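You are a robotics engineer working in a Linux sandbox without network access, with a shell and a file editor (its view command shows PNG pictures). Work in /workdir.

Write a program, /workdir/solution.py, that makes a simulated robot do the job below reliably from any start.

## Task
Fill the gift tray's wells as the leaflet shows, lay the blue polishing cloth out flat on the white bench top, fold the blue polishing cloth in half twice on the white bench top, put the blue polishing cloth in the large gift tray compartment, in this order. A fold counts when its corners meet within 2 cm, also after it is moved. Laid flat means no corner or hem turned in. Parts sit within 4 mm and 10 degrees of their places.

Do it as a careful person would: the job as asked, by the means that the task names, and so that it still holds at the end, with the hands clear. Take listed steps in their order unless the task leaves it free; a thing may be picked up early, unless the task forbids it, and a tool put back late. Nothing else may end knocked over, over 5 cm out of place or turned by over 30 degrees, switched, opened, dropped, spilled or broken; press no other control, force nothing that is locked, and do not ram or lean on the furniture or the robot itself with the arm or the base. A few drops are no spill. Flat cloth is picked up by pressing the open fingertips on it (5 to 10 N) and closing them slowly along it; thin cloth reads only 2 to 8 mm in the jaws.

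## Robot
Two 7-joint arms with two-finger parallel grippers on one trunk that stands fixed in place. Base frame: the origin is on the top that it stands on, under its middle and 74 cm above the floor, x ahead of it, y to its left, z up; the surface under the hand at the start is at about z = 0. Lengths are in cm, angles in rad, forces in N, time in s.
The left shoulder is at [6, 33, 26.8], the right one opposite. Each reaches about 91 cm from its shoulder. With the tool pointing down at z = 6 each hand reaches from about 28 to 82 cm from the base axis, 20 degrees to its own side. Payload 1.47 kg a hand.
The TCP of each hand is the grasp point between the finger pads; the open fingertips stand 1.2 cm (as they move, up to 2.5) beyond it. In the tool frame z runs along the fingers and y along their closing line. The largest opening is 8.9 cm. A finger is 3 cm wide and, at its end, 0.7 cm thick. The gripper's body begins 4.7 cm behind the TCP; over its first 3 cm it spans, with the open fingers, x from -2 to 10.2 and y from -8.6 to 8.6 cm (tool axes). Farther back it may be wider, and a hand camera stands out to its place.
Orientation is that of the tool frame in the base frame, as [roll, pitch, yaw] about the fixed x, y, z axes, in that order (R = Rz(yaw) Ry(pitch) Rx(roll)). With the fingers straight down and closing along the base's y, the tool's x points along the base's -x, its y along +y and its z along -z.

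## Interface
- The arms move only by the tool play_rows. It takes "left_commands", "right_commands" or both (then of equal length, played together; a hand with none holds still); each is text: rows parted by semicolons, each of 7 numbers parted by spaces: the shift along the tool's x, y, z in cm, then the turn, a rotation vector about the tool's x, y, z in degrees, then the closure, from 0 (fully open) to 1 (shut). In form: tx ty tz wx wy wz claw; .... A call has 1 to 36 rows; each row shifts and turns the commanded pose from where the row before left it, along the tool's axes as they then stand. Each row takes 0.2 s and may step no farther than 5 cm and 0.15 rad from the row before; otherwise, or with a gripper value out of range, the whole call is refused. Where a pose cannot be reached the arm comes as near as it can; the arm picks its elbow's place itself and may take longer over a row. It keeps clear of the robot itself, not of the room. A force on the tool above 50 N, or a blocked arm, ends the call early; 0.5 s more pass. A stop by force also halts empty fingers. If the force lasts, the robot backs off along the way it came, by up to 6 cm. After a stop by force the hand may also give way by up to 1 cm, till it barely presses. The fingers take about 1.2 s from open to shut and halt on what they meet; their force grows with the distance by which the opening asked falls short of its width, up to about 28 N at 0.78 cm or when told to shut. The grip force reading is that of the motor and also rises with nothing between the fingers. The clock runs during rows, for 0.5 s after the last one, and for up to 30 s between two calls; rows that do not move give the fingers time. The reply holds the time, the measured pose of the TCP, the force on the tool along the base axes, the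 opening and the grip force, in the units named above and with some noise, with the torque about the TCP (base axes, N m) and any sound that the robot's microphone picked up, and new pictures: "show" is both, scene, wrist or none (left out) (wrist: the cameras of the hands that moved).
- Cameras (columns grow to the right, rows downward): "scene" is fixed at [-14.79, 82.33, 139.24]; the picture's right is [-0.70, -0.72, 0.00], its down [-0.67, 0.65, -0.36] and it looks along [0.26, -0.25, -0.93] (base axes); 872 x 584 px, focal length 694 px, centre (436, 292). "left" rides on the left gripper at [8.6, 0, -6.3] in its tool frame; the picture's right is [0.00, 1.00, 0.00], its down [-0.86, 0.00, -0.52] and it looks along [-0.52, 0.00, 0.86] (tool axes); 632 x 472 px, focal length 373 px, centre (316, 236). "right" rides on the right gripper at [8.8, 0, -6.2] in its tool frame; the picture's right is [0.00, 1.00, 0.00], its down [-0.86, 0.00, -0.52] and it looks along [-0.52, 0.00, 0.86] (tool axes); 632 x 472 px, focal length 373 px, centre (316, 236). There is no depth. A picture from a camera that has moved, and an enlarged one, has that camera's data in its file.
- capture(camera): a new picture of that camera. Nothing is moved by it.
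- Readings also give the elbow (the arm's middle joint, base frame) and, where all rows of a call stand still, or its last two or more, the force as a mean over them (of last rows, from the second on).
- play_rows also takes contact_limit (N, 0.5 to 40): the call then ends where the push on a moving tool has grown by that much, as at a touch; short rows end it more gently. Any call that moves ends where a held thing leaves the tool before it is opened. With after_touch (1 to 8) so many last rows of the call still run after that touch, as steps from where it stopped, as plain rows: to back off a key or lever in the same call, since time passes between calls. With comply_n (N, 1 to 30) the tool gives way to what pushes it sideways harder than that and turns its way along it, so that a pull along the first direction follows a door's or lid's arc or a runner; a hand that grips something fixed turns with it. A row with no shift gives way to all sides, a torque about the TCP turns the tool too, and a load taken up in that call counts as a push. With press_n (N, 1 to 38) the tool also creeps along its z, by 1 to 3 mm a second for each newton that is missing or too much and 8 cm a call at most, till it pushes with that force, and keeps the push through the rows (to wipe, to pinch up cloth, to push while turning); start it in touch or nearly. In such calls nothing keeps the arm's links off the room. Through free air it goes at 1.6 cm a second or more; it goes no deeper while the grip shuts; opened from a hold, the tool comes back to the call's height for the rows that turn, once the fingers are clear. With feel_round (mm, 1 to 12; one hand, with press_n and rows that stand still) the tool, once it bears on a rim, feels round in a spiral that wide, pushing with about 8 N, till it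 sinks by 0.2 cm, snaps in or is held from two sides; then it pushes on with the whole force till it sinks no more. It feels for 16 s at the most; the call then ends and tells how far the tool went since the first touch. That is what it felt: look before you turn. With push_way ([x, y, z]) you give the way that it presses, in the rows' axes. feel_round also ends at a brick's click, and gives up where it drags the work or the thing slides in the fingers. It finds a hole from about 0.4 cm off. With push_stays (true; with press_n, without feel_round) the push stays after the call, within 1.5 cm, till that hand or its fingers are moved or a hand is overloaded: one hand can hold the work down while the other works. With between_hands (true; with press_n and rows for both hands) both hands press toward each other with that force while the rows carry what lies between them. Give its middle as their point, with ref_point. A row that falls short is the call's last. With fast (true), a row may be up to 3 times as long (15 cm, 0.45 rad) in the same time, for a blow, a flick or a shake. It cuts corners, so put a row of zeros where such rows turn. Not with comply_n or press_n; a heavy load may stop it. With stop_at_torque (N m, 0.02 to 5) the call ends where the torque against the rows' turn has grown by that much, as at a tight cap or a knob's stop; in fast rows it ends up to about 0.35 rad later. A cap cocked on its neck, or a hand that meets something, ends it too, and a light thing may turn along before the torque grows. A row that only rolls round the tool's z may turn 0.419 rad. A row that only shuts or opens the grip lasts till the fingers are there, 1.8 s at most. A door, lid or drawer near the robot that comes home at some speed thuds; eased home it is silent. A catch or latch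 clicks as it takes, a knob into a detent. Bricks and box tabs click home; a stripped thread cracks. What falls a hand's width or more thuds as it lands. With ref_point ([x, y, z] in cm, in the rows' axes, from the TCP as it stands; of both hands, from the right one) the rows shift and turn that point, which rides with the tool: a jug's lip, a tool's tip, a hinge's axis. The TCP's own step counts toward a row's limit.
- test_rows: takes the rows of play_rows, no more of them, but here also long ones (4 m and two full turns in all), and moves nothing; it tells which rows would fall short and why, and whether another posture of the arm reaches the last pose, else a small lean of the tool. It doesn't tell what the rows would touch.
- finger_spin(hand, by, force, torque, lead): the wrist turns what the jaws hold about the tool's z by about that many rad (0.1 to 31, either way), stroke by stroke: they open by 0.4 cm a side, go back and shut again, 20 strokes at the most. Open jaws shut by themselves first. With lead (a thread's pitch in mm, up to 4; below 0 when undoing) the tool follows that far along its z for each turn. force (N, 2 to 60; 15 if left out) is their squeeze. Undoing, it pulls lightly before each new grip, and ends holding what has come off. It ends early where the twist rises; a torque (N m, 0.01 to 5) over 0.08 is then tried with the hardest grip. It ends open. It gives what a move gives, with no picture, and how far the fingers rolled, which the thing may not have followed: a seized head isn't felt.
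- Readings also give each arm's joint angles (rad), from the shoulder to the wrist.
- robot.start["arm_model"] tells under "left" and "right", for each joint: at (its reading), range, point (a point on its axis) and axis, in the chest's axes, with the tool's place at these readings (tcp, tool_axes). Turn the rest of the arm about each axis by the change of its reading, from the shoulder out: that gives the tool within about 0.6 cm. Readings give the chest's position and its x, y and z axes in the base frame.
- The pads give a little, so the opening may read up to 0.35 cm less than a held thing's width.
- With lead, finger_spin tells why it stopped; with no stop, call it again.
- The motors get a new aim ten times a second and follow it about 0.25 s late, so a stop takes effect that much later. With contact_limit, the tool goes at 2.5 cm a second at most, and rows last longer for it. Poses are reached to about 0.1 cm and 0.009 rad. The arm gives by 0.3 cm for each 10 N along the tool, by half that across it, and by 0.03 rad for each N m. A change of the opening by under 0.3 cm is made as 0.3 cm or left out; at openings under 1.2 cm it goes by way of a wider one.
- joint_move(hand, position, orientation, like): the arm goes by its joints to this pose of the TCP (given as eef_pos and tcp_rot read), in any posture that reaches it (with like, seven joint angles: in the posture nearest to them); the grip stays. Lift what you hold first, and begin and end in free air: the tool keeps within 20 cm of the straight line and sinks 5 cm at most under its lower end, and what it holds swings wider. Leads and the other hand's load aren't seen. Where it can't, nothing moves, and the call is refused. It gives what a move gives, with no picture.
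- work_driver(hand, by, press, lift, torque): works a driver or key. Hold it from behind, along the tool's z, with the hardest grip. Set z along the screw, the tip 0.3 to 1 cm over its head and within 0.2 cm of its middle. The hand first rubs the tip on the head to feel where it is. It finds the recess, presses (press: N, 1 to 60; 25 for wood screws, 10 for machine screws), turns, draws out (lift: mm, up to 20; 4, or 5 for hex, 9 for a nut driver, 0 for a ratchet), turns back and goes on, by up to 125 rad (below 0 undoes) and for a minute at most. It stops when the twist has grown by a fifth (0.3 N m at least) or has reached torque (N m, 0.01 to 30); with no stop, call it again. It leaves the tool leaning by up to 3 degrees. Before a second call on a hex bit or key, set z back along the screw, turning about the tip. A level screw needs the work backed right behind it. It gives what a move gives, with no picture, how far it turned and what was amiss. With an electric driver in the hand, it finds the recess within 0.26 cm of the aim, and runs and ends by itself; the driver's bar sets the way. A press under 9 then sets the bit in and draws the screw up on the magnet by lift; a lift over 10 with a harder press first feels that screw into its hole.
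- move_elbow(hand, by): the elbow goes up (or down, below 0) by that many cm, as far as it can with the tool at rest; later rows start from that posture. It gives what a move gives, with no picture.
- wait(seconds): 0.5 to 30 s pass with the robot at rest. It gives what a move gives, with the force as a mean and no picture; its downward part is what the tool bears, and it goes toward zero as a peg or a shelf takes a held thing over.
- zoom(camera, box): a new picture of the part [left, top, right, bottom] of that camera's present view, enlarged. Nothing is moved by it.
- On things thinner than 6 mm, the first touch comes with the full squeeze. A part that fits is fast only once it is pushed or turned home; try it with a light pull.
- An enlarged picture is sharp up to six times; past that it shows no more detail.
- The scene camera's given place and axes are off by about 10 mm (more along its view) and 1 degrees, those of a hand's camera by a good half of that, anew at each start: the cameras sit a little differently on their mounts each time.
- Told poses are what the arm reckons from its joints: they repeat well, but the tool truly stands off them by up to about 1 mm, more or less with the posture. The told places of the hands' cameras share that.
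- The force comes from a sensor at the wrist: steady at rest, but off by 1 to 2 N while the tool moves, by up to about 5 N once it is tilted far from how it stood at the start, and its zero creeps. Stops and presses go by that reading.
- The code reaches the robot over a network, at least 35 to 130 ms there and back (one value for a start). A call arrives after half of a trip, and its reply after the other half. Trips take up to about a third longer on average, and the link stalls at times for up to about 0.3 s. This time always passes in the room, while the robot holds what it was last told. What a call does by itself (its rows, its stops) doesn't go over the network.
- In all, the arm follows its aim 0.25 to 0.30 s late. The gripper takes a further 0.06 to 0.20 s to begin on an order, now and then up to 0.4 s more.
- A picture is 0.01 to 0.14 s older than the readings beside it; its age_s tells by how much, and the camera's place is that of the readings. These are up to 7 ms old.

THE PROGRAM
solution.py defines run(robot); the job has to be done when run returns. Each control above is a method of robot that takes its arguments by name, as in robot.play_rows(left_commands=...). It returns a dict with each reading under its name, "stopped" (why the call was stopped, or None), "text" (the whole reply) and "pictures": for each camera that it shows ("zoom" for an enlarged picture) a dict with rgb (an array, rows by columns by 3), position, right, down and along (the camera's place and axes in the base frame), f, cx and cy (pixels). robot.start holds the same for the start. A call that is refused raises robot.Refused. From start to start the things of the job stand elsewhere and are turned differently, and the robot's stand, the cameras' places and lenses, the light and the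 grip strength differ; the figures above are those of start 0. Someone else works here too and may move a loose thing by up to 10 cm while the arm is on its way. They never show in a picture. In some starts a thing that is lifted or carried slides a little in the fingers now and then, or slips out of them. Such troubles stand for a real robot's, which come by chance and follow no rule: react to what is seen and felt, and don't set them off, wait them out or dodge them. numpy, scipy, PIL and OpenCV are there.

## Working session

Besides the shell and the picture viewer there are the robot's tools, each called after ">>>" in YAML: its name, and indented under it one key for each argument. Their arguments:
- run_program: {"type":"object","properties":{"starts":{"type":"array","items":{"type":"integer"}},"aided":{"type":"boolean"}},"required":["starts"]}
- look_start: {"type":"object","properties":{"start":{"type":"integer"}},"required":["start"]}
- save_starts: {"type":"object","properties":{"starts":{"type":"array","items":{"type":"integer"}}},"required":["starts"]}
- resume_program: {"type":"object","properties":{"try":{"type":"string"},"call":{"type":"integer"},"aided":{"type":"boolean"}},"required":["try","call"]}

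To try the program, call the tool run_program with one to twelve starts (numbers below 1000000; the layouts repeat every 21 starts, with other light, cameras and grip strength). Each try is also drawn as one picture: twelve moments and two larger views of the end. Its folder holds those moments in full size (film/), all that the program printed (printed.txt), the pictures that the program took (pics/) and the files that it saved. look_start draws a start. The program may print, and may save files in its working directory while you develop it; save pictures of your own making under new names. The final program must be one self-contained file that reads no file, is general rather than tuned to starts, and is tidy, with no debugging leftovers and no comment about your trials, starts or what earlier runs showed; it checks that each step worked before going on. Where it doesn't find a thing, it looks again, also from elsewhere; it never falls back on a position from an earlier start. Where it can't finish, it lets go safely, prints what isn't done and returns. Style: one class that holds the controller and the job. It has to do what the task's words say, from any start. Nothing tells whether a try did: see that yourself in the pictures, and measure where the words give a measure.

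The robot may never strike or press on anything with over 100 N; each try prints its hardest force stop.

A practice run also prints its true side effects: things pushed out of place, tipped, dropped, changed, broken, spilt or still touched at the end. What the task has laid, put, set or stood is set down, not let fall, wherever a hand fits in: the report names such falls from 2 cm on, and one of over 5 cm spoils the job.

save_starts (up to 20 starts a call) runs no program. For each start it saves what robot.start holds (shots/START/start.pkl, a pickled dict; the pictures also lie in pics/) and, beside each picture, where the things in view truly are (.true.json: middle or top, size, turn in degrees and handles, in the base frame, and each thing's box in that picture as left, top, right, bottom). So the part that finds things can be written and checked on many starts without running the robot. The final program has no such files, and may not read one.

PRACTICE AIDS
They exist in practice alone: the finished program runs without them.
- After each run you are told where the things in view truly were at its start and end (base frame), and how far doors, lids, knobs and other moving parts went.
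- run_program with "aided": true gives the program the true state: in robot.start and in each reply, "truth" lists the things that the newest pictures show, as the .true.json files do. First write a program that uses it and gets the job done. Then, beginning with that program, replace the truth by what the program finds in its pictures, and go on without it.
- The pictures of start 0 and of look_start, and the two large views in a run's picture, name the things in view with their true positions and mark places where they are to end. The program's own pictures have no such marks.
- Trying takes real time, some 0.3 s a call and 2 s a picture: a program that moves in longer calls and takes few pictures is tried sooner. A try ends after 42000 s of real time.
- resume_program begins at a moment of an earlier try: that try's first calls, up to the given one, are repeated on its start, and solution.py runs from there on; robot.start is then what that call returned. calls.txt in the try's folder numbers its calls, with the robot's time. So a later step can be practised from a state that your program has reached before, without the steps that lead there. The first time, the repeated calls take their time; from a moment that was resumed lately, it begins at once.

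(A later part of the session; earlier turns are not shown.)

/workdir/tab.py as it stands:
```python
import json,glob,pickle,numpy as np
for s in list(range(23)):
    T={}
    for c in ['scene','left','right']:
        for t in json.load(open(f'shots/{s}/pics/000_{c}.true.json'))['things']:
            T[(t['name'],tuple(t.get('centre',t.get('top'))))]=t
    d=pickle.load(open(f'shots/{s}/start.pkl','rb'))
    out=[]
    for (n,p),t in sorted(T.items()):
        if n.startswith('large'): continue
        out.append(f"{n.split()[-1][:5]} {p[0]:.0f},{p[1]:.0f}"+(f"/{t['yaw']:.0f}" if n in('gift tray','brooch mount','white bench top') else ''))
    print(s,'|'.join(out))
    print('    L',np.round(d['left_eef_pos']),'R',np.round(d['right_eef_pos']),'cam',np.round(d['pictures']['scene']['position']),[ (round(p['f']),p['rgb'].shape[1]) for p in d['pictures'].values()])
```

```bash
cd /workdir && cat src/30_core.py dev/dbg.py dev/tp.py
```

```text
class GiftPacker:
    """The two-arm controller and the job. A step that can't go on raises RuntimeError."""

    def __init__(self, robot):
        self.robot = robot
        self.now = dict(robot.start)
        self.opening = {hand: self.now[hand + "_width"] for hand in SHOULDER}
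        self.mount = {hand: np.zeros(7) for hand in SHOULDER}
        self.tray = None
        self.leaflet = None
        self.clutter = {}
        self.done = []

    # ------------------------------------------------------------------ motion

    def pose(self, hand):
        """The measured pose, its yaw counted the way the last joint is wound."""
        axes = Rotation.from_euler("xyz", self.now[hand + "_tcp_rot"]).as_matrix()
        pose = pose_of(self.now[hand + "_eef_pos"], axes)
        spin = np.degrees(self.now[hand + "_joint angles"][6]) * (1 if hand == LEFT else -1)
        near = heading(pose[:2] - SHOULDER[hand][:2]) - 180 + spin
        pose[3] = near + wrap(pose[3] - near)
        return pose

    def width(self, hand):
        return self.now[hand + "_width"]

    @staticmethod
    def unwound(hand, pose):
        """The same pose with the yaw that lies within the last joint's range."""
        middle = heading(pose[:2] - SHOULDER[hand][:2]) - 180
        return pose_at(pose, pose[2], middle + wrap(pose[3] - middle), pose[4:])

    @staticmethod
    def steps(waypoints, step=4.0, turn=7.5):
        """Poses along straight legs, the first left out. A waypoint may hold a pose per hand."""
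        poses = []
        for a, b in zip(waypoints, waypoints[1:]):
            change = np.asarray(b) - a
            count = max(1, np.ceil(length(change[..., :3]).max() / step), np.ceil(length(change[..., 3:]).max() / turn))
            poses.extend(np.linspace(a, b, int(count) + 1)[1:])
        return np.array(poses)

    def room_distance(self, points):
        """Distance from points to the furniture, the robot's columns and the things on the bench."""
        flat = points[..., :2]
        gaps = [BACK_WALL_X - points[..., 0], SIDE_WALL_Y - points[..., 1], box_distance(points, *SILL) - 0.5,
                length(flat) - 4.5]
        gaps += [np.maximum(length(flat - shoulder[:2]) - 7.0, points[..., 2] - 30) for shoulder in SHOULDER.values()]
        if self.leaflet is not None:
            local = turned(flat - self.leaflet[:2], -self.leaflet[2])
            face = 0.454 * points[..., 2] - 0.891 * local[..., 0]
            beyond = np.stack([face, abs(local[..., 1]) - 21.0, points[..., 2] - 26.5], -1)
            gaps.append(box_distance(beyond, -1e3, 0) - 0.3)
        return np.min(gaps, 0)

    def clutter_distance(self, points, ignore=()):
        """Distance from points to the tray and to the loose things, each a set of upright cylinders."""
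        gaps = [np.full(points.shape[:-1], 99.0)]
        if self.tray is not None and "tray" not in ignore:
            local = np.dstack([turned(points[..., :2] - self.tray[:2], -self.tray[2]), points[..., 2]])
            gaps.append(box_distance(local, [*-TRAY_HALF, -9], [*TRAY_HALF, TRAY_RIM]))
        for name, cylinders in self.clutter.items():
            if name not in ignore:
                for x, y, radius, height in cylinders:
                    gaps.append(np.maximum(length(points[..., :2] - [x, y]) - radius, points[..., 2] - height))
        return np.min(gaps, 0)

    def margins(self, paths, width=None, ignore=()):
        """The room that the arms have at each pose of their paths; below zero it can't be taken."""
        arms = {hand: sweep(hand, self.now[hand + "_joint angles"], paths.get(hand, [self.pose(hand)]),
                            width if width and hand in paths else self.width(hand)) for hand in SHOULDER}
        left, right = arms.values()
        apart = length(left.centres[:, :, None] - right.centres[:, None]) - left.radii[:, None] - right.radii
        gaps = [apart.min((1, 2))]
        for arm in map(arms.get, paths):
            distance = np.minimum(self.room_distance(arm.centres), self.clutter_distance(arm.centres, ignore))
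            gaps += [arm.room, (distance - arm.radii).min(1)]
        return np.min(gaps, 0)

    def margin(self, ways, width=None, ignore=()):
        """The least room along each hand's waypoints, not counting the way to the first."""
        waypoints = np.stack(list(ways.values()), 1)
        lead = self.steps([np.array([self.pose(hand) for hand in ways]), waypoints[0]], 8.0, 25.0)
        poses = np.array([*lead, *self.steps(waypoints, 1.5)])
        return self.margins(dict(zip(ways, poses.swapaxes(0, 1))), width, ignore)[len(lead) - 1:].min()

    def play(self, paths, openings=None, **options):
        """Run the hands through equally many poses. Tells whether the rows were stopped."""
        rows = {}
        for hand, poses in paths.items():
            poses = np.vstack([self.pose(hand), poses])
            axes = axes_of(poses)
            shifts = np.einsum("nij,ni->nj", axes[:-1], np.diff(poses[:, :3], axis=0))
            turns = Rotation.from_matrix(axes[:-1].transpose(0, 2, 1) @ axes[1:]).as_rotvec(degrees=True)
            asked = np.broadcast_to(self.opening[hand] if openings is None else openings, len(shifts))
            self.opening[hand] = asked[-1]
            table = np.c_[shifts, turns, np.clip(1 - asked / OPEN, 0, 1)]
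            rows[hand + "_commands"] = [" ".join(f"{value:.4f}" for value in row) for row in table]
        for first in range(0, len(shifts), 36):
            commands = {key: ";".join(lines[first:first + 36]) for key, lines in rows.items()}
            self.now.update(self.robot.play_rows(**commands, **options))
            if self.now["stopped"]:
                return True
        return False

    def follow(self, paths, openings=None):
        """Play paths that should meet nothing, and check that the hands arrived."""
        if self.play(paths, openings):
            raise RuntimeError(self.now["stopped"])
        for hand, poses in paths.items():
            if length(self.pose(hand)[:3] - poses[-1][:3]) > 1.5:
                raise RuntimeError(f"the {hand} hand fell short of its goal")

    def move(self, hand, *waypoints, step=3.0, opening=None):
        self.follow({hand: self.steps([self.pose(hand), *waypoints], step)}, opening)

    def move_both(self, *waypoints, step=2.5):
        """Move both hands in step; each waypoint is a pair of poses, left then right."""
        poses = self.steps([np.array([self.pose(LEFT), self.pose(RIGHT)]), *map(np.array, waypoints)], step)
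        self.follow({LEFT: poses[:, 0], RIGHT: poses[:, 1]})

    def grip(self, hand, opening, rows=1, **options):
        openings = np.linspace(self.opening[hand], opening, rows + 1)[1:]
        self.play({hand: np.tile(self.pose(hand), (rows, 1))}, openings, **options)

    def rest(self, seconds=0.5):
        self.now.update(self.robot.wait(seconds=seconds))

    def routes(self, hand, start, goal):
        """Ways through free air, the plainest first."""
        base = SHOULDER[hand][:2]
        angles = [heading(pose[:2] - base) for pose in (start, goal)]

        def drawn_in(pose, z):
            xy = base + 28.5 * unit(pose[:2] - base) if hand == LEFT else [min(pose[0], 30.0), pose[1]]
            return pose_at(xy, z, pose[3], pose[4:])

        def halfway(z):
            xy = base + 30.0 * toward(np.mean(angles)) if hand == LEFT else [28.0, (start[1] + goal[1]) / 2]
            return pose_at(xy, z, (start[3] + goal[3]) / 2)

        yield []
        for z in sorted({max(start[2], goal[2], floor) for floor in (0.0, 14.0, 22.0, 30.0)}):
            exits = [[[raised(pose, z)], [drawn_in(pose, z)], [pose_at(pose, z, pose[3])],
                      [pose_at(pose[:2] - [2, 0], pose[2] + 1, pose[3], (-22, 0)), drawn_in(pose, z)],
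                      [drawn_in(pose, pose[2]), drawn_in(pose, z)]] for pose in (start, goal)]
            for out in exits[0]:
                for back in exits[1]:
                    yield out + back[::-1]
                    yield out + [halfway(z)] + back[::-1]

    def travel(self, hand, goal, opening=None, ignore=(), step=4.5):
        """Go to a pose by a way that keeps the arm clear."""
        start = self.pose(hand)
        width = max(self.width(hand), opening or 0)
        best = -np.inf, None
        for vias in self.routes(hand, start, goal):
            way = [start, *vias, goal]
            margins = self.margins({hand: self.steps([start, *way], 1.5)}, width, ignore)
            best = max(best, (margins.min(), way), key=lambda option: option[0])
            if best[0] >= min(1.5, margins[0] - 0.2, max(0.5, margins[-1] - 0.2)):
                break
        if best[0] < min(-0.3, margins[0] - 0.2):
            raise RuntimeError(f"no clear way for the {hand} hand")
        self.follow({hand: self.steps(best[1], step)}, opening)


import pickle as _pk, time as _tm, sys as _sys, traceback as _tb
np.set_printoptions(precision=1, suppress=True, linewidth=200)
_log = open('log.txt', 'w')
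def LOG(*a): print(*a, file=_log, flush=True)
class Spy:
    def __init__(s, robot):
        s.r = robot; s.start = robot.start; s.Refused = robot.Refused; s.n = 0; s.st = dict(robot.start); s.truth = robot.start.get('truth'); s.t0 = _tm.time(); s.job = None
    def __getattr__(s, name):
        f = getattr(s.r, name)
        def call(**k):
            who = '>'.join(x.name for x in _tb.extract_stack()[-7:-1] if x.name not in ('play', 'follow', 'run', '<module>', 'main', '_run_module_as_main', '_run_code', '<lambda>', '<listcomp>'))
            r = f(**k); s.n += 1
            s.truth = r.get('truth', s.truth)
            if name in ('capture', 'zoom'):
                pic = list(r['pictures'].values())[0]
                _pk.dump({**{a: b for a, b in pic.items() if a != 'rgb'}, 'cam': k['camera'], 'truth': s.truth, 'who': who, 'job': {a: b for a, b in vars(s.job).items() if a not in ('robot', 'now')} if s.job else None,
                          'png': cv2.imencode('.png', pic['rgb'])[1], 'st': {a: b for a, b in s.st.items() if a not in ('pictures', 'truth')}}, open(f'c{s.n:03d}.pkl', 'wb'))
                LOG(f'#{s.n} cap {k["camera"]} {who}')
            else:
                s.st.update(r)
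                hands = [h for h in ('left', 'right') if h+'_commands' in k or k.get('hand') == h]
                for h in hands:
                    LOG(f"#{s.n} [{_tm.time()-s.t0:.0f}s t={s.st['t']:.0f}] {who} {h[0]} {pose_of(s.st[h+'_eef_pos'], Rotation.from_euler('xyz', s.st[h+'_tcp_rot']).as_matrix())} z={s.st[h+'_eef_pos'][2]} F={np.array(s.st[h+'_contact_force'])} w={s.st[h+'_width']} g={s.st[h+'_grip_force']} q3,7={s.st[h+'_joint angles'][2]:.1f},{s.st[h+'_joint angles'][6]:.1f}")
                for l in r['text'].split('\n'):
                    if not l.startswith(('t:', 'left_', 'right_', 'chest', 'head pan', 'stops so', 'hardest', 'truth')) and 'joints allow' not in l and 'as much as was asked' not in l: LOG('    !!', l[:200])
            return r
        return call
    def things(s, name): return [t for t in s.truth or [] if name in t['name']]
    def cloth(s):
        for t in s.things('polishing cloth'): LOG('CLOTH', t['own_corners'], 'open', t['lies_open'], 'top', t['top_z']); return np.array(t['own_corners'])
def begin(robot):
    spy = Spy(robot); j = GiftPacker(spy); spy.job = j
    for h in SHOULDER:
        if robot.start[h+'_grip_force'] > 5: j.opening[h] = 0.0
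    j.clutter['shirt'] = [(20, -8, 11, 11)]
    return spy, j
def pinch(j, h, p, w=4.0, f=7, rows=None):
    j.travel(h, raised(p, 7), opening=w)
    j.move(h, raised(p, 3.6), step=2)
    j.play({h: j.steps([j.pose(h), raised(p, 1.8)], 0.3)}, contact_limit=3)
    j.grip(h, 0, rows or int(w/0.4), press_n=f)
    return j.width(h) > 0.05
P = lambda *a: np.array((list(a)+[0, 0])[:6], float)
def both(j, *W, step=2.5):
    m = mboth(j, [[j.pose(LEFT), j.pose(RIGHT)], *W]); LOG('margin', round(m, 1))
    if m < -0.7: raise RuntimeError('margin')
    j.move_both(*W, step=step)
def pair(x, y, z, d, a=-20, yl=-100, yr=-100, ll=0, lr=0):
    c = np.array([x, y]); n = toward(a+90)*d/2
    return [P(*(c+n), z, yl, *(ll*toward(a))), P(*(c-n), z, yr, *(lr*toward(a)))]
A0 = -21.0; C0 = np.array([34.0, 25.0])
def by_tip(xy, z, yaw, lean=(0, 0)):
    p = pose_at(xy, z, yaw, lean); p[:3] -= fingertip(0.2)*axes_of(p)[:, 2]; return p
def lane(u, z, d, yaws, ll=0, lr=0, v=0, a=A0, c0=C0):
    c = c0+u*toward(a)+v*toward(a+90); n = toward(a+90)*d/2
    return [by_tip(c+n, z, a+yaws[0], ll*toward(a)), by_tip(c-n, z, a+yaws[1], lr*toward(a))]
def unpinch(j, ways, w=4.6, down=True):
    if down: j.play({h: np.linspace(j.pose(h), raised(j.pose(h), 2.0), 5)[1:] for h in ways}, contact_limit=3)
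    W = np.r_[0, 0, 0, np.linspace(0, w, 5)[1:], w]
    j.play({h: j.pose(h)-np.outer(np.r_[0, W[:-1]]/2, P(*toward(a), 0, 0)) for h, a in ways.items()}, W, press_n=4)
def pinch2(j, spots, w=4.6, tab=1.1, f=8):
    todo = dict(spots)
    for attempt in range(3):
        at = {h: P(*(np.array(c[:2])+(tab+w/2)*toward(a)), 3.4, yaw) for h, (c, a, yaw) in todo.items()}
        for h, p in at.items():
            if not attempt: j.travel(h, raised(p, 3.6), opening=w)
        j.play({h: np.array([p]*2) for h, p in at.items()}, w)
        j.play({h: j.steps([raised(p, 3.4), raised(p, 1.6)], 0.3) for h, p in at.items()}, contact_limit=3)
        W = np.r_[w, w, np.linspace(w, 1.2, int((w-1.2)/0.4)+1), 0, 0, 0]
        j.play({h: j.pose(h)+np.outer((w-np.r_[w, W[:-1]])/2, P(*toward(spots[h][1]), 0, 0)) for h in at}, W, press_n=f)
        todo = {h: v for h, v in todo.items() if j.width(h) < 0.14}
        if not todo: return True
        LOG('MISS', list(todo))
        unpinch(j, {h: v[1] for h, v in todo.items()}, w, False); w += 0.4
        for h in todo: j.move(h, raised(j.pose(h), 3.6))
    return False
def look(s, j):
    j.travel(RIGHT, P(27, -4, 24, -120))
    j.travel(LEFT, P(34, 42, 36, -90, 0, -18), opening=8.9); s.capture(camera=LEFT); return s.cloth()
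def fold_path(c, a, half=14.1, inset=2.6, d=None, top=7.0):
    u = half-inset; d = d or 2*u-0.4
    L = lambda uu, z, k, ll=0, lr=0: lane(uu, z, d, (-45-90*k, -135+90*k), ll, lr, 0, a, np.array(c))
    return [L(u, 0.3, 0), L(u-1.5, 2.2, 0, -12, -15), L(u-6, top-1.5, 0.1, -18, -18), L(0, top, 0.4), L(-u+5, top-2, 0.8), L(-u, 2.5, 1), L(-u, 0.8, 1)]
def mboth(j, W):
    W = np.array(W); return j.margin({LEFT: W[:, 0], RIGHT: W[:, 1]})
def ik(h, p, q3):
    az = np.radians(heading(p[:2]-SHOULDER[h][:2]))*JOINT_SENSE[h][0]
    def res(q):
        o, f = link_frames(h, q); return np.r_[o[7]-p[:3], 20*(f[7]-axes_of(p)).ravel(), 20*(q[2]-q3)]
    q7 = -JOINT_SENSE[h][0]*np.radians(p[3]-heading(p[:2]-SHOULDER[h][:2])+180)
    return least_squares(res, [az-q3, 0, q3, 2, 0, 1, q7]).x
def put(j, h, p, q3):
    j.now[h+'_joint angles'] = ik(h, p, q3); j.now[h+'_eef_pos'] = p[:3]; j.now[h+'_tcp_rot'] = Rotation.from_matrix(axes_of(p)).as_euler('xyz')
def reset(j, h, p, q3):
    j.now.update(j.robot.joint_move(hand=h, position=p[:3].tolist(), orientation=Rotation.from_matrix(axes_of(p)).as_euler('xyz').tolist(), like=ik(h, p, q3).tolist()))
```

```bash
cd /workdir && cat dev/e18.py dev/e17.py dev/e15.py dev/e14.py dev/off.py dev/geo.py dev/o.py dev/raw.py; cat runs/030_start1/log.txt | cut -c1-260
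```

```text
def run(robot):
    s, j = begin(robot)
    j.move_both([raised(j.pose(h), 3.6) for h in SHOULDER]); C = look(s, j)[:, :2]
    c = C.mean(0); a = heading(C[0]+C[1]-C[2]-C[3]); LOG(c, a)
    ok = pinch2(j, {LEFT: (C[0], a-135, a-45), RIGHT: (C[1], a+135, a-135)}, 4.4, -0.6); s.capture(camera=LEFT); s.capture(camera=RIGHT); s.cloth()
    if not ok: return
    W = fold_path(c, a, 14.2, 2.7)
    both(j, *W[1:4], step=1.5); s.capture(camera=LEFT); s.cloth()
    both(j, *W[4:], step=1.5); s.capture(camera=LEFT); s.capture(camera=RIGHT); s.cloth()
    out = {LEFT: a+135, RIGHT: a-135}
    k = np.linspace(0, 1, 7)
    j.play({h: j.pose(h)+np.outer(k*1.5, P(*toward(b), 0, 0)) for h, b in out.items()}, np.minimum(k*6, 4)); s.capture(camera=LEFT); s.capture(camera=RIGHT); s.cloth()
    j.move_both([j.pose(h)+P(0, 0, 4, 0) for h in SHOULDER]); s.capture(camera=LEFT); s.capture(camera=RIGHT)
    look(s, j)
def run(robot):
    s, j = begin(robot); C = s.cloth()[:, :2]; j.travel(RIGHT, P(27, -4, 24, -120)); reset(j, RIGHT, P(27, -4, 24, -120), -0.2)
    a = heading(C[1]-C[3]); pl = C[3]+3.0*toward(a); pr = C[1]-5*toward(a)
    L = P(*pl, 3.4, a-90); R = P(*pr, 3.4, a-90)
    j.travel(LEFT, raised(L, 6), opening=1.5); j.travel(RIGHT, raised(R, 3.6), opening=1.5)
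    both(j, [L, R])
    j.play({LEFT: j.steps([L, raised(L, 1.8)], 0.3), RIGHT: j.steps([R, raised(R, 1.8)], 0.3)}, contact_limit=3)
    L, R = j.pose(LEFT), j.pose(RIGHT); b = A0-45
    L2 = P(*(C0-17.3*toward(b)), L[2], b-90); R2 = P(*(C0+15.3*toward(b)), R[2], b-90)
    k = np.r_[0, 0, 0, np.linspace(0, 1, 10)]
    j.play({LEFT: L+np.outer(k, L2-L), RIGHT: R+np.outer(k, R2-R)}, press_n=3.5)
    both(j, [raised(j.pose(h), 5) for h in SHOULDER])
    look(s, j)
def ways():
    Y = (-135, -45); d = 18.0
    return ([lane(-3, 6, d, Y), lane(3, 20, d, Y, -20, -25, 2), lane(14, 24, d, Y, -42, -57, 3)],
      [lane(14, 21.5, d, Y, -42, -57, 3), lane(9, 20, d, Y, -30, -42, 2.5), lane(-3, 10, d, Y, 0, 0, 1), lane(-10, 2, d, Y, 5, 5, 0.5), lane(-10.5, 0.6, d, Y, 0, 0, 0.5)],
      [lane(-12, 3, d+3, Y, 0, 0, 0.5), lane(-8, 10, d+3, Y)])
def run(robot):
    s, j = begin(robot); j.opening = {LEFT: 0, RIGHT: 0}; W = ways()
    both(j, *W[0]); s.capture(camera='scene'); s.capture(camera=LEFT); s.cloth()
    both(j, *W[1]); s.capture(camera=RIGHT); s.capture(camera=LEFT); s.cloth()
    unpinch(j, {LEFT: A0-45, RIGHT: A0+45}); s.capture(camera=RIGHT); s.capture(camera=LEFT)
    j.move_both(*W[2])
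    look(s, j)
def run(robot):
    s, j = begin(robot)
    d = 28.1
    both(j, pair(24.5, 31, 26, d), pair(41, 24.8, 7, d, lr=-10), pair(45, 23.4, 3.4, d, ll=-10))
    j.grip(LEFT, 3.5); j.move(LEFT, P(47, 37, 8, -100, -10, 0)); j.travel(LEFT, P(34, 38, 32, -90, 0, -10)); s.capture(camera=LEFT); C = s.cloth()
    a = heading(C[1,:2]-C[0,:2])+42
    ok = pinch(j, LEFT, P(*(C[0,:2]+2.7*toward(a)), 0, a-90), 3.6); s.capture(camera=LEFT); s.cloth()
    if not ok: return
    d = length(j.pose(LEFT)[:2]-j.pose(RIGHT)[:2]); LOG(d); d = 20.5
    both(j, [P(31, 28, 6, -100), P(37, 11, 6, -100)], [P(31, 36, 16, -100), P(30, 16, 16, -100)], pair(23, 33, 31, d))
    s.capture(camera=RIGHT); s.capture(camera='scene'); s.cloth()
    both(j, pair(31, 30, 22, d, lr=-10), pair(42, 26, 7, d, lr=-20, ll=-10), pair(45.5, 24.8, 3.4, d, lr=-20, ll=-10)); s.capture(camera=RIGHT); s.capture(camera=LEFT); s.cloth()
    j.grip(LEFT, 3.5); j.grip(RIGHT, 3.5); both(j, pair(43, 25.7, 7, d, lr=-20, ll=-10), pair(35, 28, 10, d))
    j.travel(RIGHT, P(28, -15, 26, -120))
    j.travel(LEFT, P(34, 40, 36, -90, 0, -10)); s.capture(camera=LEFT); s.capture(camera='scene'); s.cloth()
import glob, pickle, sys
src=''.join(open(f).read() for f in sorted(glob.glob('/workdir/src/[0-8]*.py')))
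exec(compile(src,'src','exec'))
np.set_printoptions(precision=2, suppress=True, linewidth=200)
P = lambda *a: np.array((list(a)+[0, 0])[:6], float)
def offline(n=1):
    return GiftPacker(SimpleNamespace(start=pickle.load(open(f'/workdir/shots/{n}/start.pkl','rb'))))
import numpy as np, cv2, pickle, json
def proj(pic, P):
    d = np.asarray(P, float) - pic['position']; z = d @ pic['along']
    return np.stack([pic['cx'] + pic['f']*(d @ pic['right'])/z, pic['cy'] + pic['f']*(d @ pic['down'])/z], -1)
def ortho(pic, x0, x1, y0, y1, z=0, s=10):
    X, Y = np.meshgrid(np.arange(x1, x0, -1/s), np.arange(y1, y0, -1/s), indexing='ij')
    uv = proj(pic, np.stack([X, Y, z+0*X], -1)).astype(np.float32)
    return cv2.remap(pic['rgb'][..., ::-1].copy(), uv[..., 0]-.5, uv[..., 1]-.5, cv2.INTER_CUBIC)
def load(f):
    p=pickle.load(open(f,'rb'))
    if 'png' in p: p['rgb']=cv2.imdecode(p['png'],1)
    return p
import sys; sys.path[:0]=['dev','.']
from geo import *; from montage import montage; import glob,os
R=sorted(glob.glob('runs/*/'),key=os.path.getmtime)[-1]
files=sys.argv[1:] or sorted(glob.glob(R+'c[0-9]*.pkl'))
ims=[]
for f in files:
    p=load(f)
    if p['position'][2]<18 or p['along'][2]>-0.7 or p['st'].get(p.get('cam','left')+'_width',9)<1: im=cv2.resize(p['rgb'][...,::-1],(480,360))
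    else:
        im=ortho(p,8,64,0,60,0.3,8)
        for x in range(10,64,10): cv2.putText(im,str(x),(0,(64-x)*8+4),0,.4,(0,255,255))
        for y in range(10,60,10):
            cv2.putText(im,str(y),((60-y)*8-8,440),0,.4,(0,255,255))
            for x in range(10,64,10): cv2.circle(im,((60-y)*8,(64-x)*8),1,(0,255,255))
        for t in p['truth'] or []:
            if 'polishing' in t['name']:
                for i,c in enumerate(t['own_corners']):
                    q=(int((60-c[1])*8),int((64-c[0])*8)); cv2.circle(im,q,2,(0,0,255),-1); cv2.putText(im,f'{i}',(q[0]+4,q[1]),0,.4,(0,0,255))
    cv2.putText(im,f[-8:-4],(30,12),0,.5,(0,255,0)); ims.append(im)
montage(ims,min(4,len(ims)),400,'tmp/a.png'); print(R,open(R+'calls.txt').readlines()[-1])
import sys; sys.path[:0]=['dev','.']
from geo import *; from montage import montage; import glob,os
R=sorted(glob.glob('runs/*/'),key=os.path.getmtime)[-1]
files=[f if '/' in f else R+f'c{int(f):03d}.pkl' for f in sys.argv[1:]] or sorted(glob.glob(R+'c[0-9]*.pkl'))
ims=[]
for f in files:
    im=load(f)['rgb'][...,::-1].copy(); cv2.putText(im,f[-8:-4],(10,20),0,.7,(0,255,0)); ims.append(im)
n=len(ims); cols=min(n,2 if n<=4 else 3 if n<=6 else 4 if n<=16 else 5)
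montage(ims,cols,632 if n<=4 else 1560//cols,'tmp/a.png')
#1 [2s t=506] move_both l [  26.9   40.8    3.5 -155.8   -0.3    0.1] z=3.46 F=[ 0.1  0.  -0.4] w=1.44 g=0.1 q3,7=-0.0,0.1
#1 [2s t=506] move_both r [  40.1   11.     3.4 -156.    -0.1   -0.3] z=3.37 F=[ 0.  -0.3  0.2] w=1.44 g=0.0 q3,7=0.0,0.5
#2 [9s t=510] look>travel r [  27.1   -4.    24.  -120.     0.     0.2] z=24.03 F=[ 0.  -0.3  0. ] w=1.44 g=0.1 q3,7=-0.2,-0.0
#3 [11s t=512] look>travel l [ 34.   41.9  36.1 -90.1  -0.1 -18.1] z=36.08 F=[-0.3  0.1  0. ] w=8.88 g=0.0 q3,7=0.4,1.2
#4 cap left look
CLOTH [[52.0, 34.0, 0.9], [42.3, 6.8, 0.1], [15.9, 16.8, 0.1], [25.6, 43.0, 0.8]] open 0.96 top 1.3
[34.  25.1] -19.791190803999193
#5 [16s t=518] pinch2>travel l [ 50.4  33.3   3.5 -64.9   0.2  -0. ] z=3.51 F=[0.9 0.  0. ] w=4.39 g=0.1 q3,7=0.8,2.4
#6 [19s t=522] pinch2>travel r [  41.6    8.4    3.6 -154.5    0.2   -0. ] z=3.64 F=[0.3 0.3 0.2] w=4.37 g=0.1 q3,7=-0.1,0.4
#7 [20s t=523] pinch2 l [ 50.5  33.3   3.4 -64.9   0.2  -0. ] z=3.42 F=[0.6 0.3 0.3] w=4.39 g=0.1 q3,7=0.8,2.4
#7 [20s t=523] pinch2 r [  41.6    8.2    3.4 -155.     0.    -0.1] z=3.43 F=[ 0.1 -0.3 -0.1] w=4.37 g=0.2 q3,7=-0.1,0.4
#8 [23s t=525] pinch2 l [ 50.5  33.3   2.5 -64.9  -0.2  -0. ] z=2.52 F=[0.3 0.3 1.5] w=4.39 g=0.6 q3,7=0.8,2.4
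#8 [23s t=525] pinch2 r [  41.6    8.2    2.5 -155.     0.    -0.1] z=2.55 F=[-0.1 -0.2  0.7] w=4.37 g=0.2 q3,7=-0.1,0.4
#9 [34s t=528] pinch2 l [ 48.9  32.4   2.6 -64.8  -1.   -0. ] z=2.6 F=[1.5 1.1 6.6] w=0.16 g=28.1 q3,7=0.8,2.4
#9 [34s t=528] pinch2 r [  40.9   10.3    2.6 -154.8   -0.2   -0.3] z=2.64 F=[ 0.3 -1.8  8.1] w=0.24 g=3.8 q3,7=-0.1,0.4
#10 cap left 
#11 cap right 
CLOTH [[49.3, 31.4, 1.3], [41.0, 10.3, 0.6], [16.0, 16.7, 0.1], [25.9, 42.9, 0.8]] open 0.92 top 1.9
margin 1.6
#12 [53s t=532] both>move_both l [  37.7   35.7    9.2 -100.5    0.5    0.2] z=9.19 F=[ 0.  -0.5 -0.2] w=0.16 g=28.1 q3,7=2.1,1.7
#12 [53s t=532] both>move_both r [  30.    14.5    9.  -118.8    0.2    0.3] z=8.98 F=[ 0.1 -0.2  0.2] w=0.2 g=3.9 q3,7=-0.0,0.0
#13 cap left 
CLOTH [[37.4, 34.7, 7.9], [30.1, 14.6, 6.9], [15.7, 16.7, 0.1], [25.9, 42.9, 0.7]] open 0.55 top 8.5
margin 2.4
#14 [67s t=535] both>move_both l [  28.7   39.1    6.  -148.1    0.2   -0.3] z=5.99 F=[ 0.4  0.1 -0.1] w=0.16 g=27.8 q3,7=1.8,1.2
#14 [67s t=535] both>move_both r [ 20.4  18.    5.5 -69.   -0.2   0. ] z=5.54 F=[ 0.1 -0.3 -0.1] w=0.2 g=4.5 q3,7=0.2,-0.6
    !! left hand out of reach, approached as far as the arm can: row 8 (row 8: the arm would meet the robot's body; short by 0.7 cm and 0.035 rad)
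```

```bash
cd /workdir && cat dev/e4.py dev/ba.py dev/e13.py; python3 tab.py | head -50
```

```text
def ext(w): return -2.94+np.sqrt(30.25-(w/2-0.8)**2)
def run(robot):
    b = B(robot); b.truth = robot.start['truth']
    t = b.thing('gift tray')[0]; ty = t['yaw']+90
    c = np.array(t['centre']); T0 = b.truth
    b.go('right', ([30, -20, 28], 0))
    rings = 0
    for name, w, dia, tip in [('brooch',(12.7,-6.35),3.6,1.4),('phial',(12.7,0),2.6,2.2),('pot',(12.7,6.35),4,1.95),('thimble',(6.6,0),2,1.45),('ring',(6.6,6.35),4,1.95),('ring',(6.6,-6.35),4,1.95)]:
        o = [t for t in T0 if name in t['name']][rings if name=='ring' else 0]; rings += name=='ring'
        p = np.array(o['centre']); yaw = o['yaw']+180 if name=='brooch' else -30
        if name == 'brooch': b.go('left', ([15, 78, 25], -180), ([15, 80, 25], yaw))
        b.go('left', ([*p[:2], 12], yaw)); b.cap('left')
        o = min(b.thing(name), key=lambda t: np.linalg.norm(np.array(t['centre'])-p)); p = np.array(o['centre'])
        if name=='brooch': yaw = o['yaw']+180
        b.grip('left', 1-(dia+2)/8.9)
        z = tip+ext(dia)
        b.go('left', ([*p[:2], 9], yaw), ([*p[:2], z], yaw, 1.5))
        b.grip('left', 1-(dia-0.8)/8.9); b.cap('left')
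        b.go('left', ([*p[:2], 12], yaw, 2))
        g = c + Rz(ty) @ np.array([*w, 0]); y2 = ty + (-90 if name=='brooch' else 0)
        b.go('left', ([*g[:2], 12], y2, 3), ([*g[:2], z+2.3], y2, 2))
        b.go('left', ([*g[:2], z+2.2], y2)); b.cap('left'); print(g, b.thing(name))
        b.go('left', ([*g[:2], z], y2), step=0.2, contact_limit=5)
        b.grip('left', 1-(dia+0.5)/8.9)
        b.go('left', ([*g[:2], 12], y2, 2)); b.cap('left'); print(b.thing(name))
    b.grip('left', 0)
    b.go('left', ([28, 50, 25], -90))
import sys; sys.path[:0]=['dev','.']
from geo import *; import glob
from scipy.optimize import least_squares
from scipy.spatial.transform import Rotation as Rot
W0=np.array([[12.7,-6.2],[12.7,0],[12.7,6.2],[6.3,-6.2],[6.3,0],[6.3,6.2]]); r0=np.array([1.95,1.45,2.15,2.15,1.15,2.15])
def rays(p,uv,cal):
    C=np.stack([p['right'],p['down'],p['along']],1)
    xy=(uv-[p['cx'],p['cy']])/p['f']; xy=xy*(1+cal[6]+cal[7]*(xy**2).sum(1,keepdims=True))
    return p['position']+C@cal[:3], np.c_[xy,np.ones(len(uv))]@(C@Rot.from_rotvec(cal[3:6]).as_matrix()).T
def hit(o,d,z): return o[:2]+d[:,:2]*((z-o[2])/d[:,2])[:,None]
def loc(P,t):
    c,s=np.cos(t[2]),np.sin(t[2]); return (P-t[:2])@np.array([[c,-s],[s,c]])
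for run in sys.argv[1:]:
    pics=[pickle.load(open(f,'rb')) for f in sorted(glob.glob(run+'/c*.pkl'))]
    T=pics[0]['truth'][0]; t0=np.array([*T['centre'][:2],np.radians(T['yaw']+90)])
    obs=[]
    for i,p in enumerate(pics):
        im=cv2.GaussianBlur(p['rgb'].astype(np.float32),(0,0),0.8); red=(im[...,0]-im[...,1])/(im[...,0]+im[...,1]+12)
        n,L,S,C=cv2.connectedComponentsWithStats((red>0.13).astype(np.uint8))
        for k in range(1,n):
            if not 100<S[k,4]<12000 or S[k,4]<0.5*S[k,2]*S[k,3]: continue
            q=loc(hit(*rays(p,C[k:k+1]+.5,np.zeros(8)),1),t0); d=np.linalg.norm(W0-q,axis=1)
            if d.min()>2: continue
            thr=0.5*(np.median(red[L==k])+0.02)
            m=cv2.resize(red,None,fx=3,fy=3)>thr; m&=cv2.resize(cv2.dilate((L==k).astype(np.uint8),np.ones((5,5))),None,fx=3,fy=3)>0
            c=max(cv2.findContours(m.astype(np.uint8),0,1)[0],key=len)[:,0]
            obs.append((i,d.argmin(),(c[np.linspace(0,len(c)-1,40).astype(int)]+.5)/3))
    for free in (0,1):
      def res(x,split=False):
        cal=x[:8]; t=x[8:11]; W=x[11:23].reshape(6,2); r=x[23:29]; out=[]
        for i,k,uv in obs:
            o,d=rays(pics[i],uv,cal); e=[]
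            for z in (x[30],x[29]):
                q=loc(hit(o,d,z),t)-W[k]; e.append((np.abs(q).max(1) if k==0 else np.linalg.norm(q,axis=1))-r[k])
            out.append(np.maximum(*e))
        if split: return out
        return np.r_[np.concatenate(out),(W-W0).ravel()*.05,cal[6:]*(0 if free else 1000)]
      s=least_squares(res,np.r_[np.zeros(8),t0,W0.ravel(),r0,1.5,0.4],loss='soft_l1',f_scale=0.04); x=s.x
      np.set_printoptions(precision=3,suppress=True)
      print(run,len(obs),'cal',x[:3],np.degrees(x[3:6]),x[6:8],'tray',x[8:11]-t0,'z',x[29:]); print(x[11:23],x[23:29])
      o=res(x,True); print([round(float(np.sqrt(np.mean([np.mean(e**2) for e,b in zip(o,obs) if b[0]==i]))),3) for i in range(len(pics))])
def run(robot):
    s, j = begin(robot)
    j.move(RIGHT, P(47.2, 11.8, 3.4, -100), step=2); s.capture(camera=RIGHT); C = s.cloth()
    a = heading(C[1,:2]-C[0,:2])+42
    ok = pinch(j, LEFT, P(*(C[0,:2]+2.7*toward(a)), 0, a-90), 3.6); s.capture(camera=LEFT); s.cloth()
    if not ok: return
    d = length(j.pose(LEFT)[:2]-j.pose(RIGHT)[:2]); LOG(d)
    def pair(x, y, z, lean=0, yl=-100, d=20.5): return [P(x, y, z, yl), P(*([x, y]+d*toward(-100)), z, -100, *(lean*toward(170)))]
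    j.move_both([P(34, 28, 6, -100), P(43, 12, 6, -100, -15, 0)], [P(32, 36, 16, -100), P(33, 16, 16, -100)], pair(25, 42, 31))
    s.capture(camera=RIGHT); s.capture(camera='scene'); s.cloth()
    W = [pair(25, 42, 31), pair(36, 40, 21, 15), pair(50, 37.5, 7, 30, -70), pair(54, 37, 3.4, 30, -60)]
    S = j.steps([np.array(w) for w in W], 1); LOG(j.margin(LEFT, S[:, 0]), j.margin(RIGHT, S[:, 1]))
    j.move_both(*W[1:]); s.capture(camera=RIGHT); s.capture(camera=LEFT); s.cloth()
    j.grip(LEFT, 3.5); j.grip(RIGHT, 3.5); j.move(LEFT, raised(j.pose(LEFT), 8)); j.move(RIGHT, raised(j.pose(RIGHT), 7))
    j.travel(RIGHT, P(28, -15, 26, -120))
    j.travel(LEFT, P(34, 36, 36, -90, 5, -10)); s.capture(camera=LEFT); s.capture(camera='scene'); s.cloth()
0 cloth 20,45|mount 10,95/-62|tray 23,80/-88|ring 30,63|ring 46,44|pot 29,32|phial 34,46|thimb 37,26|top 30,19/-90|t-shi 20,-7
    L [ 7. 73. 30.] R [32.  5. 31.] cam [-15.  82. 139.] [(694, 872), (373, 632), (373, 632)]
1 cloth 20,45|mount 18,94/-98|tray 14,76/-89|ring 28,58|ring 31,48|pot 35,42|phial 38,50|thimb 28,28|top 30,19/-90|t-shi 20,-7
    L [ 7. 73. 34.] R [32.  2. 25.] cam [-10.   1.  77.] [(408, 872), (373, 632), (373, 632)]
2 cloth 20,45|mount 17,94/-89|tray 17,79/-90|ring 32,61|ring 36,51|pot 34,42|phial 25,64|thimb 42,33|top 30,19/-90|t-shi 20,-7
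    L [ 7. 73. 35.] R [32.  2. 30.] cam [-21.  82. 139.] [(699, 872), (373, 632), (373, 632)]
3 cloth 20,45|mount 4,95/-110|tray 25,80/-92|ring 35,64|ring 38,52|pot 28,32|phial 28,53|thimb 38,28|top 30,19/-90|t-shi 20,-7
    L [ 7. 73. 33.] R [32.  0. 28.] cam [  0.  72. 111.] [(531, 872), (373, 632), (373, 632)]
4 cloth 20,45|mount 10,96/-82|tray 17,80/-86|ring 28,64|ring 32,54|pot 45,34|phial 38,56|thimb 27,23|top 30,19/-90|t-shi 20,-7
    L [ 7. 73. 35.] R [32.  6. 28.] cam [-9.  1. 78.] [(327, 872), (373, 632), (373, 632)]
5 cloth 20,45|mount 21,93/-80|tray 14,74/-96|ring 33,43|ring 37,65|pot 43,32|phial 36,50|thimb 40,37|top 30,19/-90|t-shi 20,-7
    L [ 7. 73. 35.] R [32.  3. 27.] cam [ -5.  73. 108.] [(458, 872), (373, 632), (373, 632)]
6 cloth 20,45|mount 3,91/-71|tray 14,67/-78|leafl 51,69|ring 37,63|ring 37,53|pot 44,41|phial 31,51|thimb 31,27|top 30,19/-90|t-shi 20,-7
    L [42. 48. 31.] R [32.  1. 29.] cam [ -1.  81. 105.] [(591, 872), (373, 632), (373, 632)]
7 cloth 20,45|mount 5,96/-58|tray 21,80/-89|ring 31,58|ring 35,51|pot 44,35|phial 38,60|thimb 34,27|top 30,19/-90|t-shi 20,-7
    L [ 7. 73. 32.] R [32.  1. 30.] cam [-10.   1.  77.] [(378, 872), (373, 632), (373, 632)]
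8 cloth 20,45|mount 14,96/-99|tray 14,80/-94|ring 26,55|ring 37,64|pot 32,32|phial 35,48|thimb 39,30|top 30,19/-90|t-shi 20,-7
    L [ 7. 73. 30.] R [32.  3. 26.] cam [-16.  72. 144.] [(688, 872), (373, 632), (373, 632)]
9 cloth 20,45|mount 25,98/-74|tray 15,74/-75|ring 31,50|ring 38,65|pot 38,43|phial 50,45|thimb 34,34|top 30,19/-90|t-shi 20,-7
    L [ 7. 73. 31.] R [32.  2. 30.] cam [-15.  71. 144.] [(733, 872), (373, 632), (373, 632)]
10 cloth 20,45|mount 13,97/-71|tray 25,80/-89|ring 32,56|ring 33,41|pot 45,37|phial 39,61|thimb 41,29|top 30,19/-90|t-shi 20,-7
    L [ 7. 73. 31.] R [32.  5. 24.] cam [-10.   1.  77.] [(373, 872), (373, 632), (373, 632)]
11 cloth 20,45|mount 25,95/-101|tray 15,78/-91|ring 27,54|ring 36,70|pot 29,33|phial 35,63|top 30,19/-90|t-shi 20,-7
    L [ 7. 73. 25.] R [32.  4. 25.] cam [-9.  1. 77.] [(417, 872), (373, 632), (373, 632)]
12 cloth 20,45|mount 22,87/-58|tray 15,70/-89|ring 29,54|ring 46,39|pot 37,44|phial 39,61|thimb 34,31|top 30,19/-90|t-shi 20,-7
    L [ 7. 73. 35.] R [32.  2. 24.] cam [-10.   1.  77.] [(350, 872), (373, 632), (373, 632)]
13 cloth 20,45|mount 12,96/-85|tray 23,80/-95|ring 29,58|ring 35,65|pot 43,39|phial 43,45|thimb 32,25|top 30,19/-90|t-shi 20,-7
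    L [ 7. 73. 31.] R [32.  2. 26.] cam [ -0.  68. 109.] [(484, 872), (373, 632), (373, 632)]
14 cloth 20,45|mount 4,87/-104|tray 15,71/-92|ring 36,49|ring 36,67|pot 30,32|phial 36,58|thimb 30,24|top 30,19/-90|t-shi 20,-7
    L [ 7. 73. 28.] R [39.  2. 32.] cam [-9.  1. 77.] [(393, 872), (373, 632), (373, 632)]
15 cloth 20,45|mount 9,94/-89|tray 16,70/-87|ring 34,51|ring 38,70|pot 26,32|phial 38,59|thimb 36,45|top 30,19/-90|t-shi 20,-7
    L [ 7. 73. 32.] R [32.  4. 26.] cam [-10.   1.  77.] [(381, 872), (373, 632), (373, 632)]
16 cloth 20,45|mount 20,88/-129|tray 16,73/-93|ring 26,58|ring 37,50|pot 29,51|phial 38,60|thimb 35,40|top 30,19/-90|t-shi 20,-7
    L [ 7. 73. 34.] R [32.  0. 28.] cam [-10.   1.  77.] [(405, 872), (373, 632), (373, 632)]
17 cloth 20,45|mount 26,94/-112|tray 16,77/-93|ring 31,57|ring 46,46|pot 38,44|phial 39,60|thimb 33,25|top 30,19/-90|t-shi 20,-7
    L [ 7. 73. 31.] R [32.  6. 25.] cam [ -4.  66. 109.] [(572, 872), (373, 632), (373, 632)]
18 cloth 20,45|mount 14,90/-102|tray 15,69/-81|ring 36,69|ring 48,38|pot 39,44|phial 30,50|thimb 38,27|top 30,19/-90|t-shi 20,-7
    L [ 7. 73. 31.] R [39.  3. 34.] cam [-9.  1. 77.] [(382, 872), (373, 632), (373, 632)]
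19 cloth 20,45|mount 20,96/-92|tray 14,78/-82|ring 33,50|ring 40,67|pot 34,43|phial 32,59|thimb 39,34
    L [ 7. 73. 32.] R [39.  7. 32.] cam [ -5.  72. 109.] [(451, 872), (373, 632), (373, 632)]
20 cloth 20,45|mount 22,90/-82|tray 17,71/-91|ring 38,68|ring 45,39|pot 34,41|phial 32,54|thimb 30,32|top 30,19/-90|t-shi 20,-7
    L [ 7. 73. 31.] R [39.  0. 34.] cam [ -3.  69. 110.] [(477, 872), (373, 632), (373, 632)]
21 cloth 20,45|mount 10,95/-62|tray 23,80/-88|ring 30,63|ring 46,44|pot 29,32|phial 34,46|thimb 37,26|top 30,19/-90|t-shi 20,-7
    L [ 7. 73. 35.] R [39.  6. 33.] cam [-9.  1. 77.] [(375, 872), (373, 632), (373, 632)]
22 cloth 20,45|mount 18,94/-98|tray 14,76/-89|ring 28,58|ring 31,48|pot 35,42|phial 38,50|thimb 28,28|top 30,19/-90|t-shi 20,-7
    L [ 7. 73. 29.] R [39.  4. 34.] cam [ -3.  69. 113.] [(433, 872), (373, 632), (373, 632)]
```

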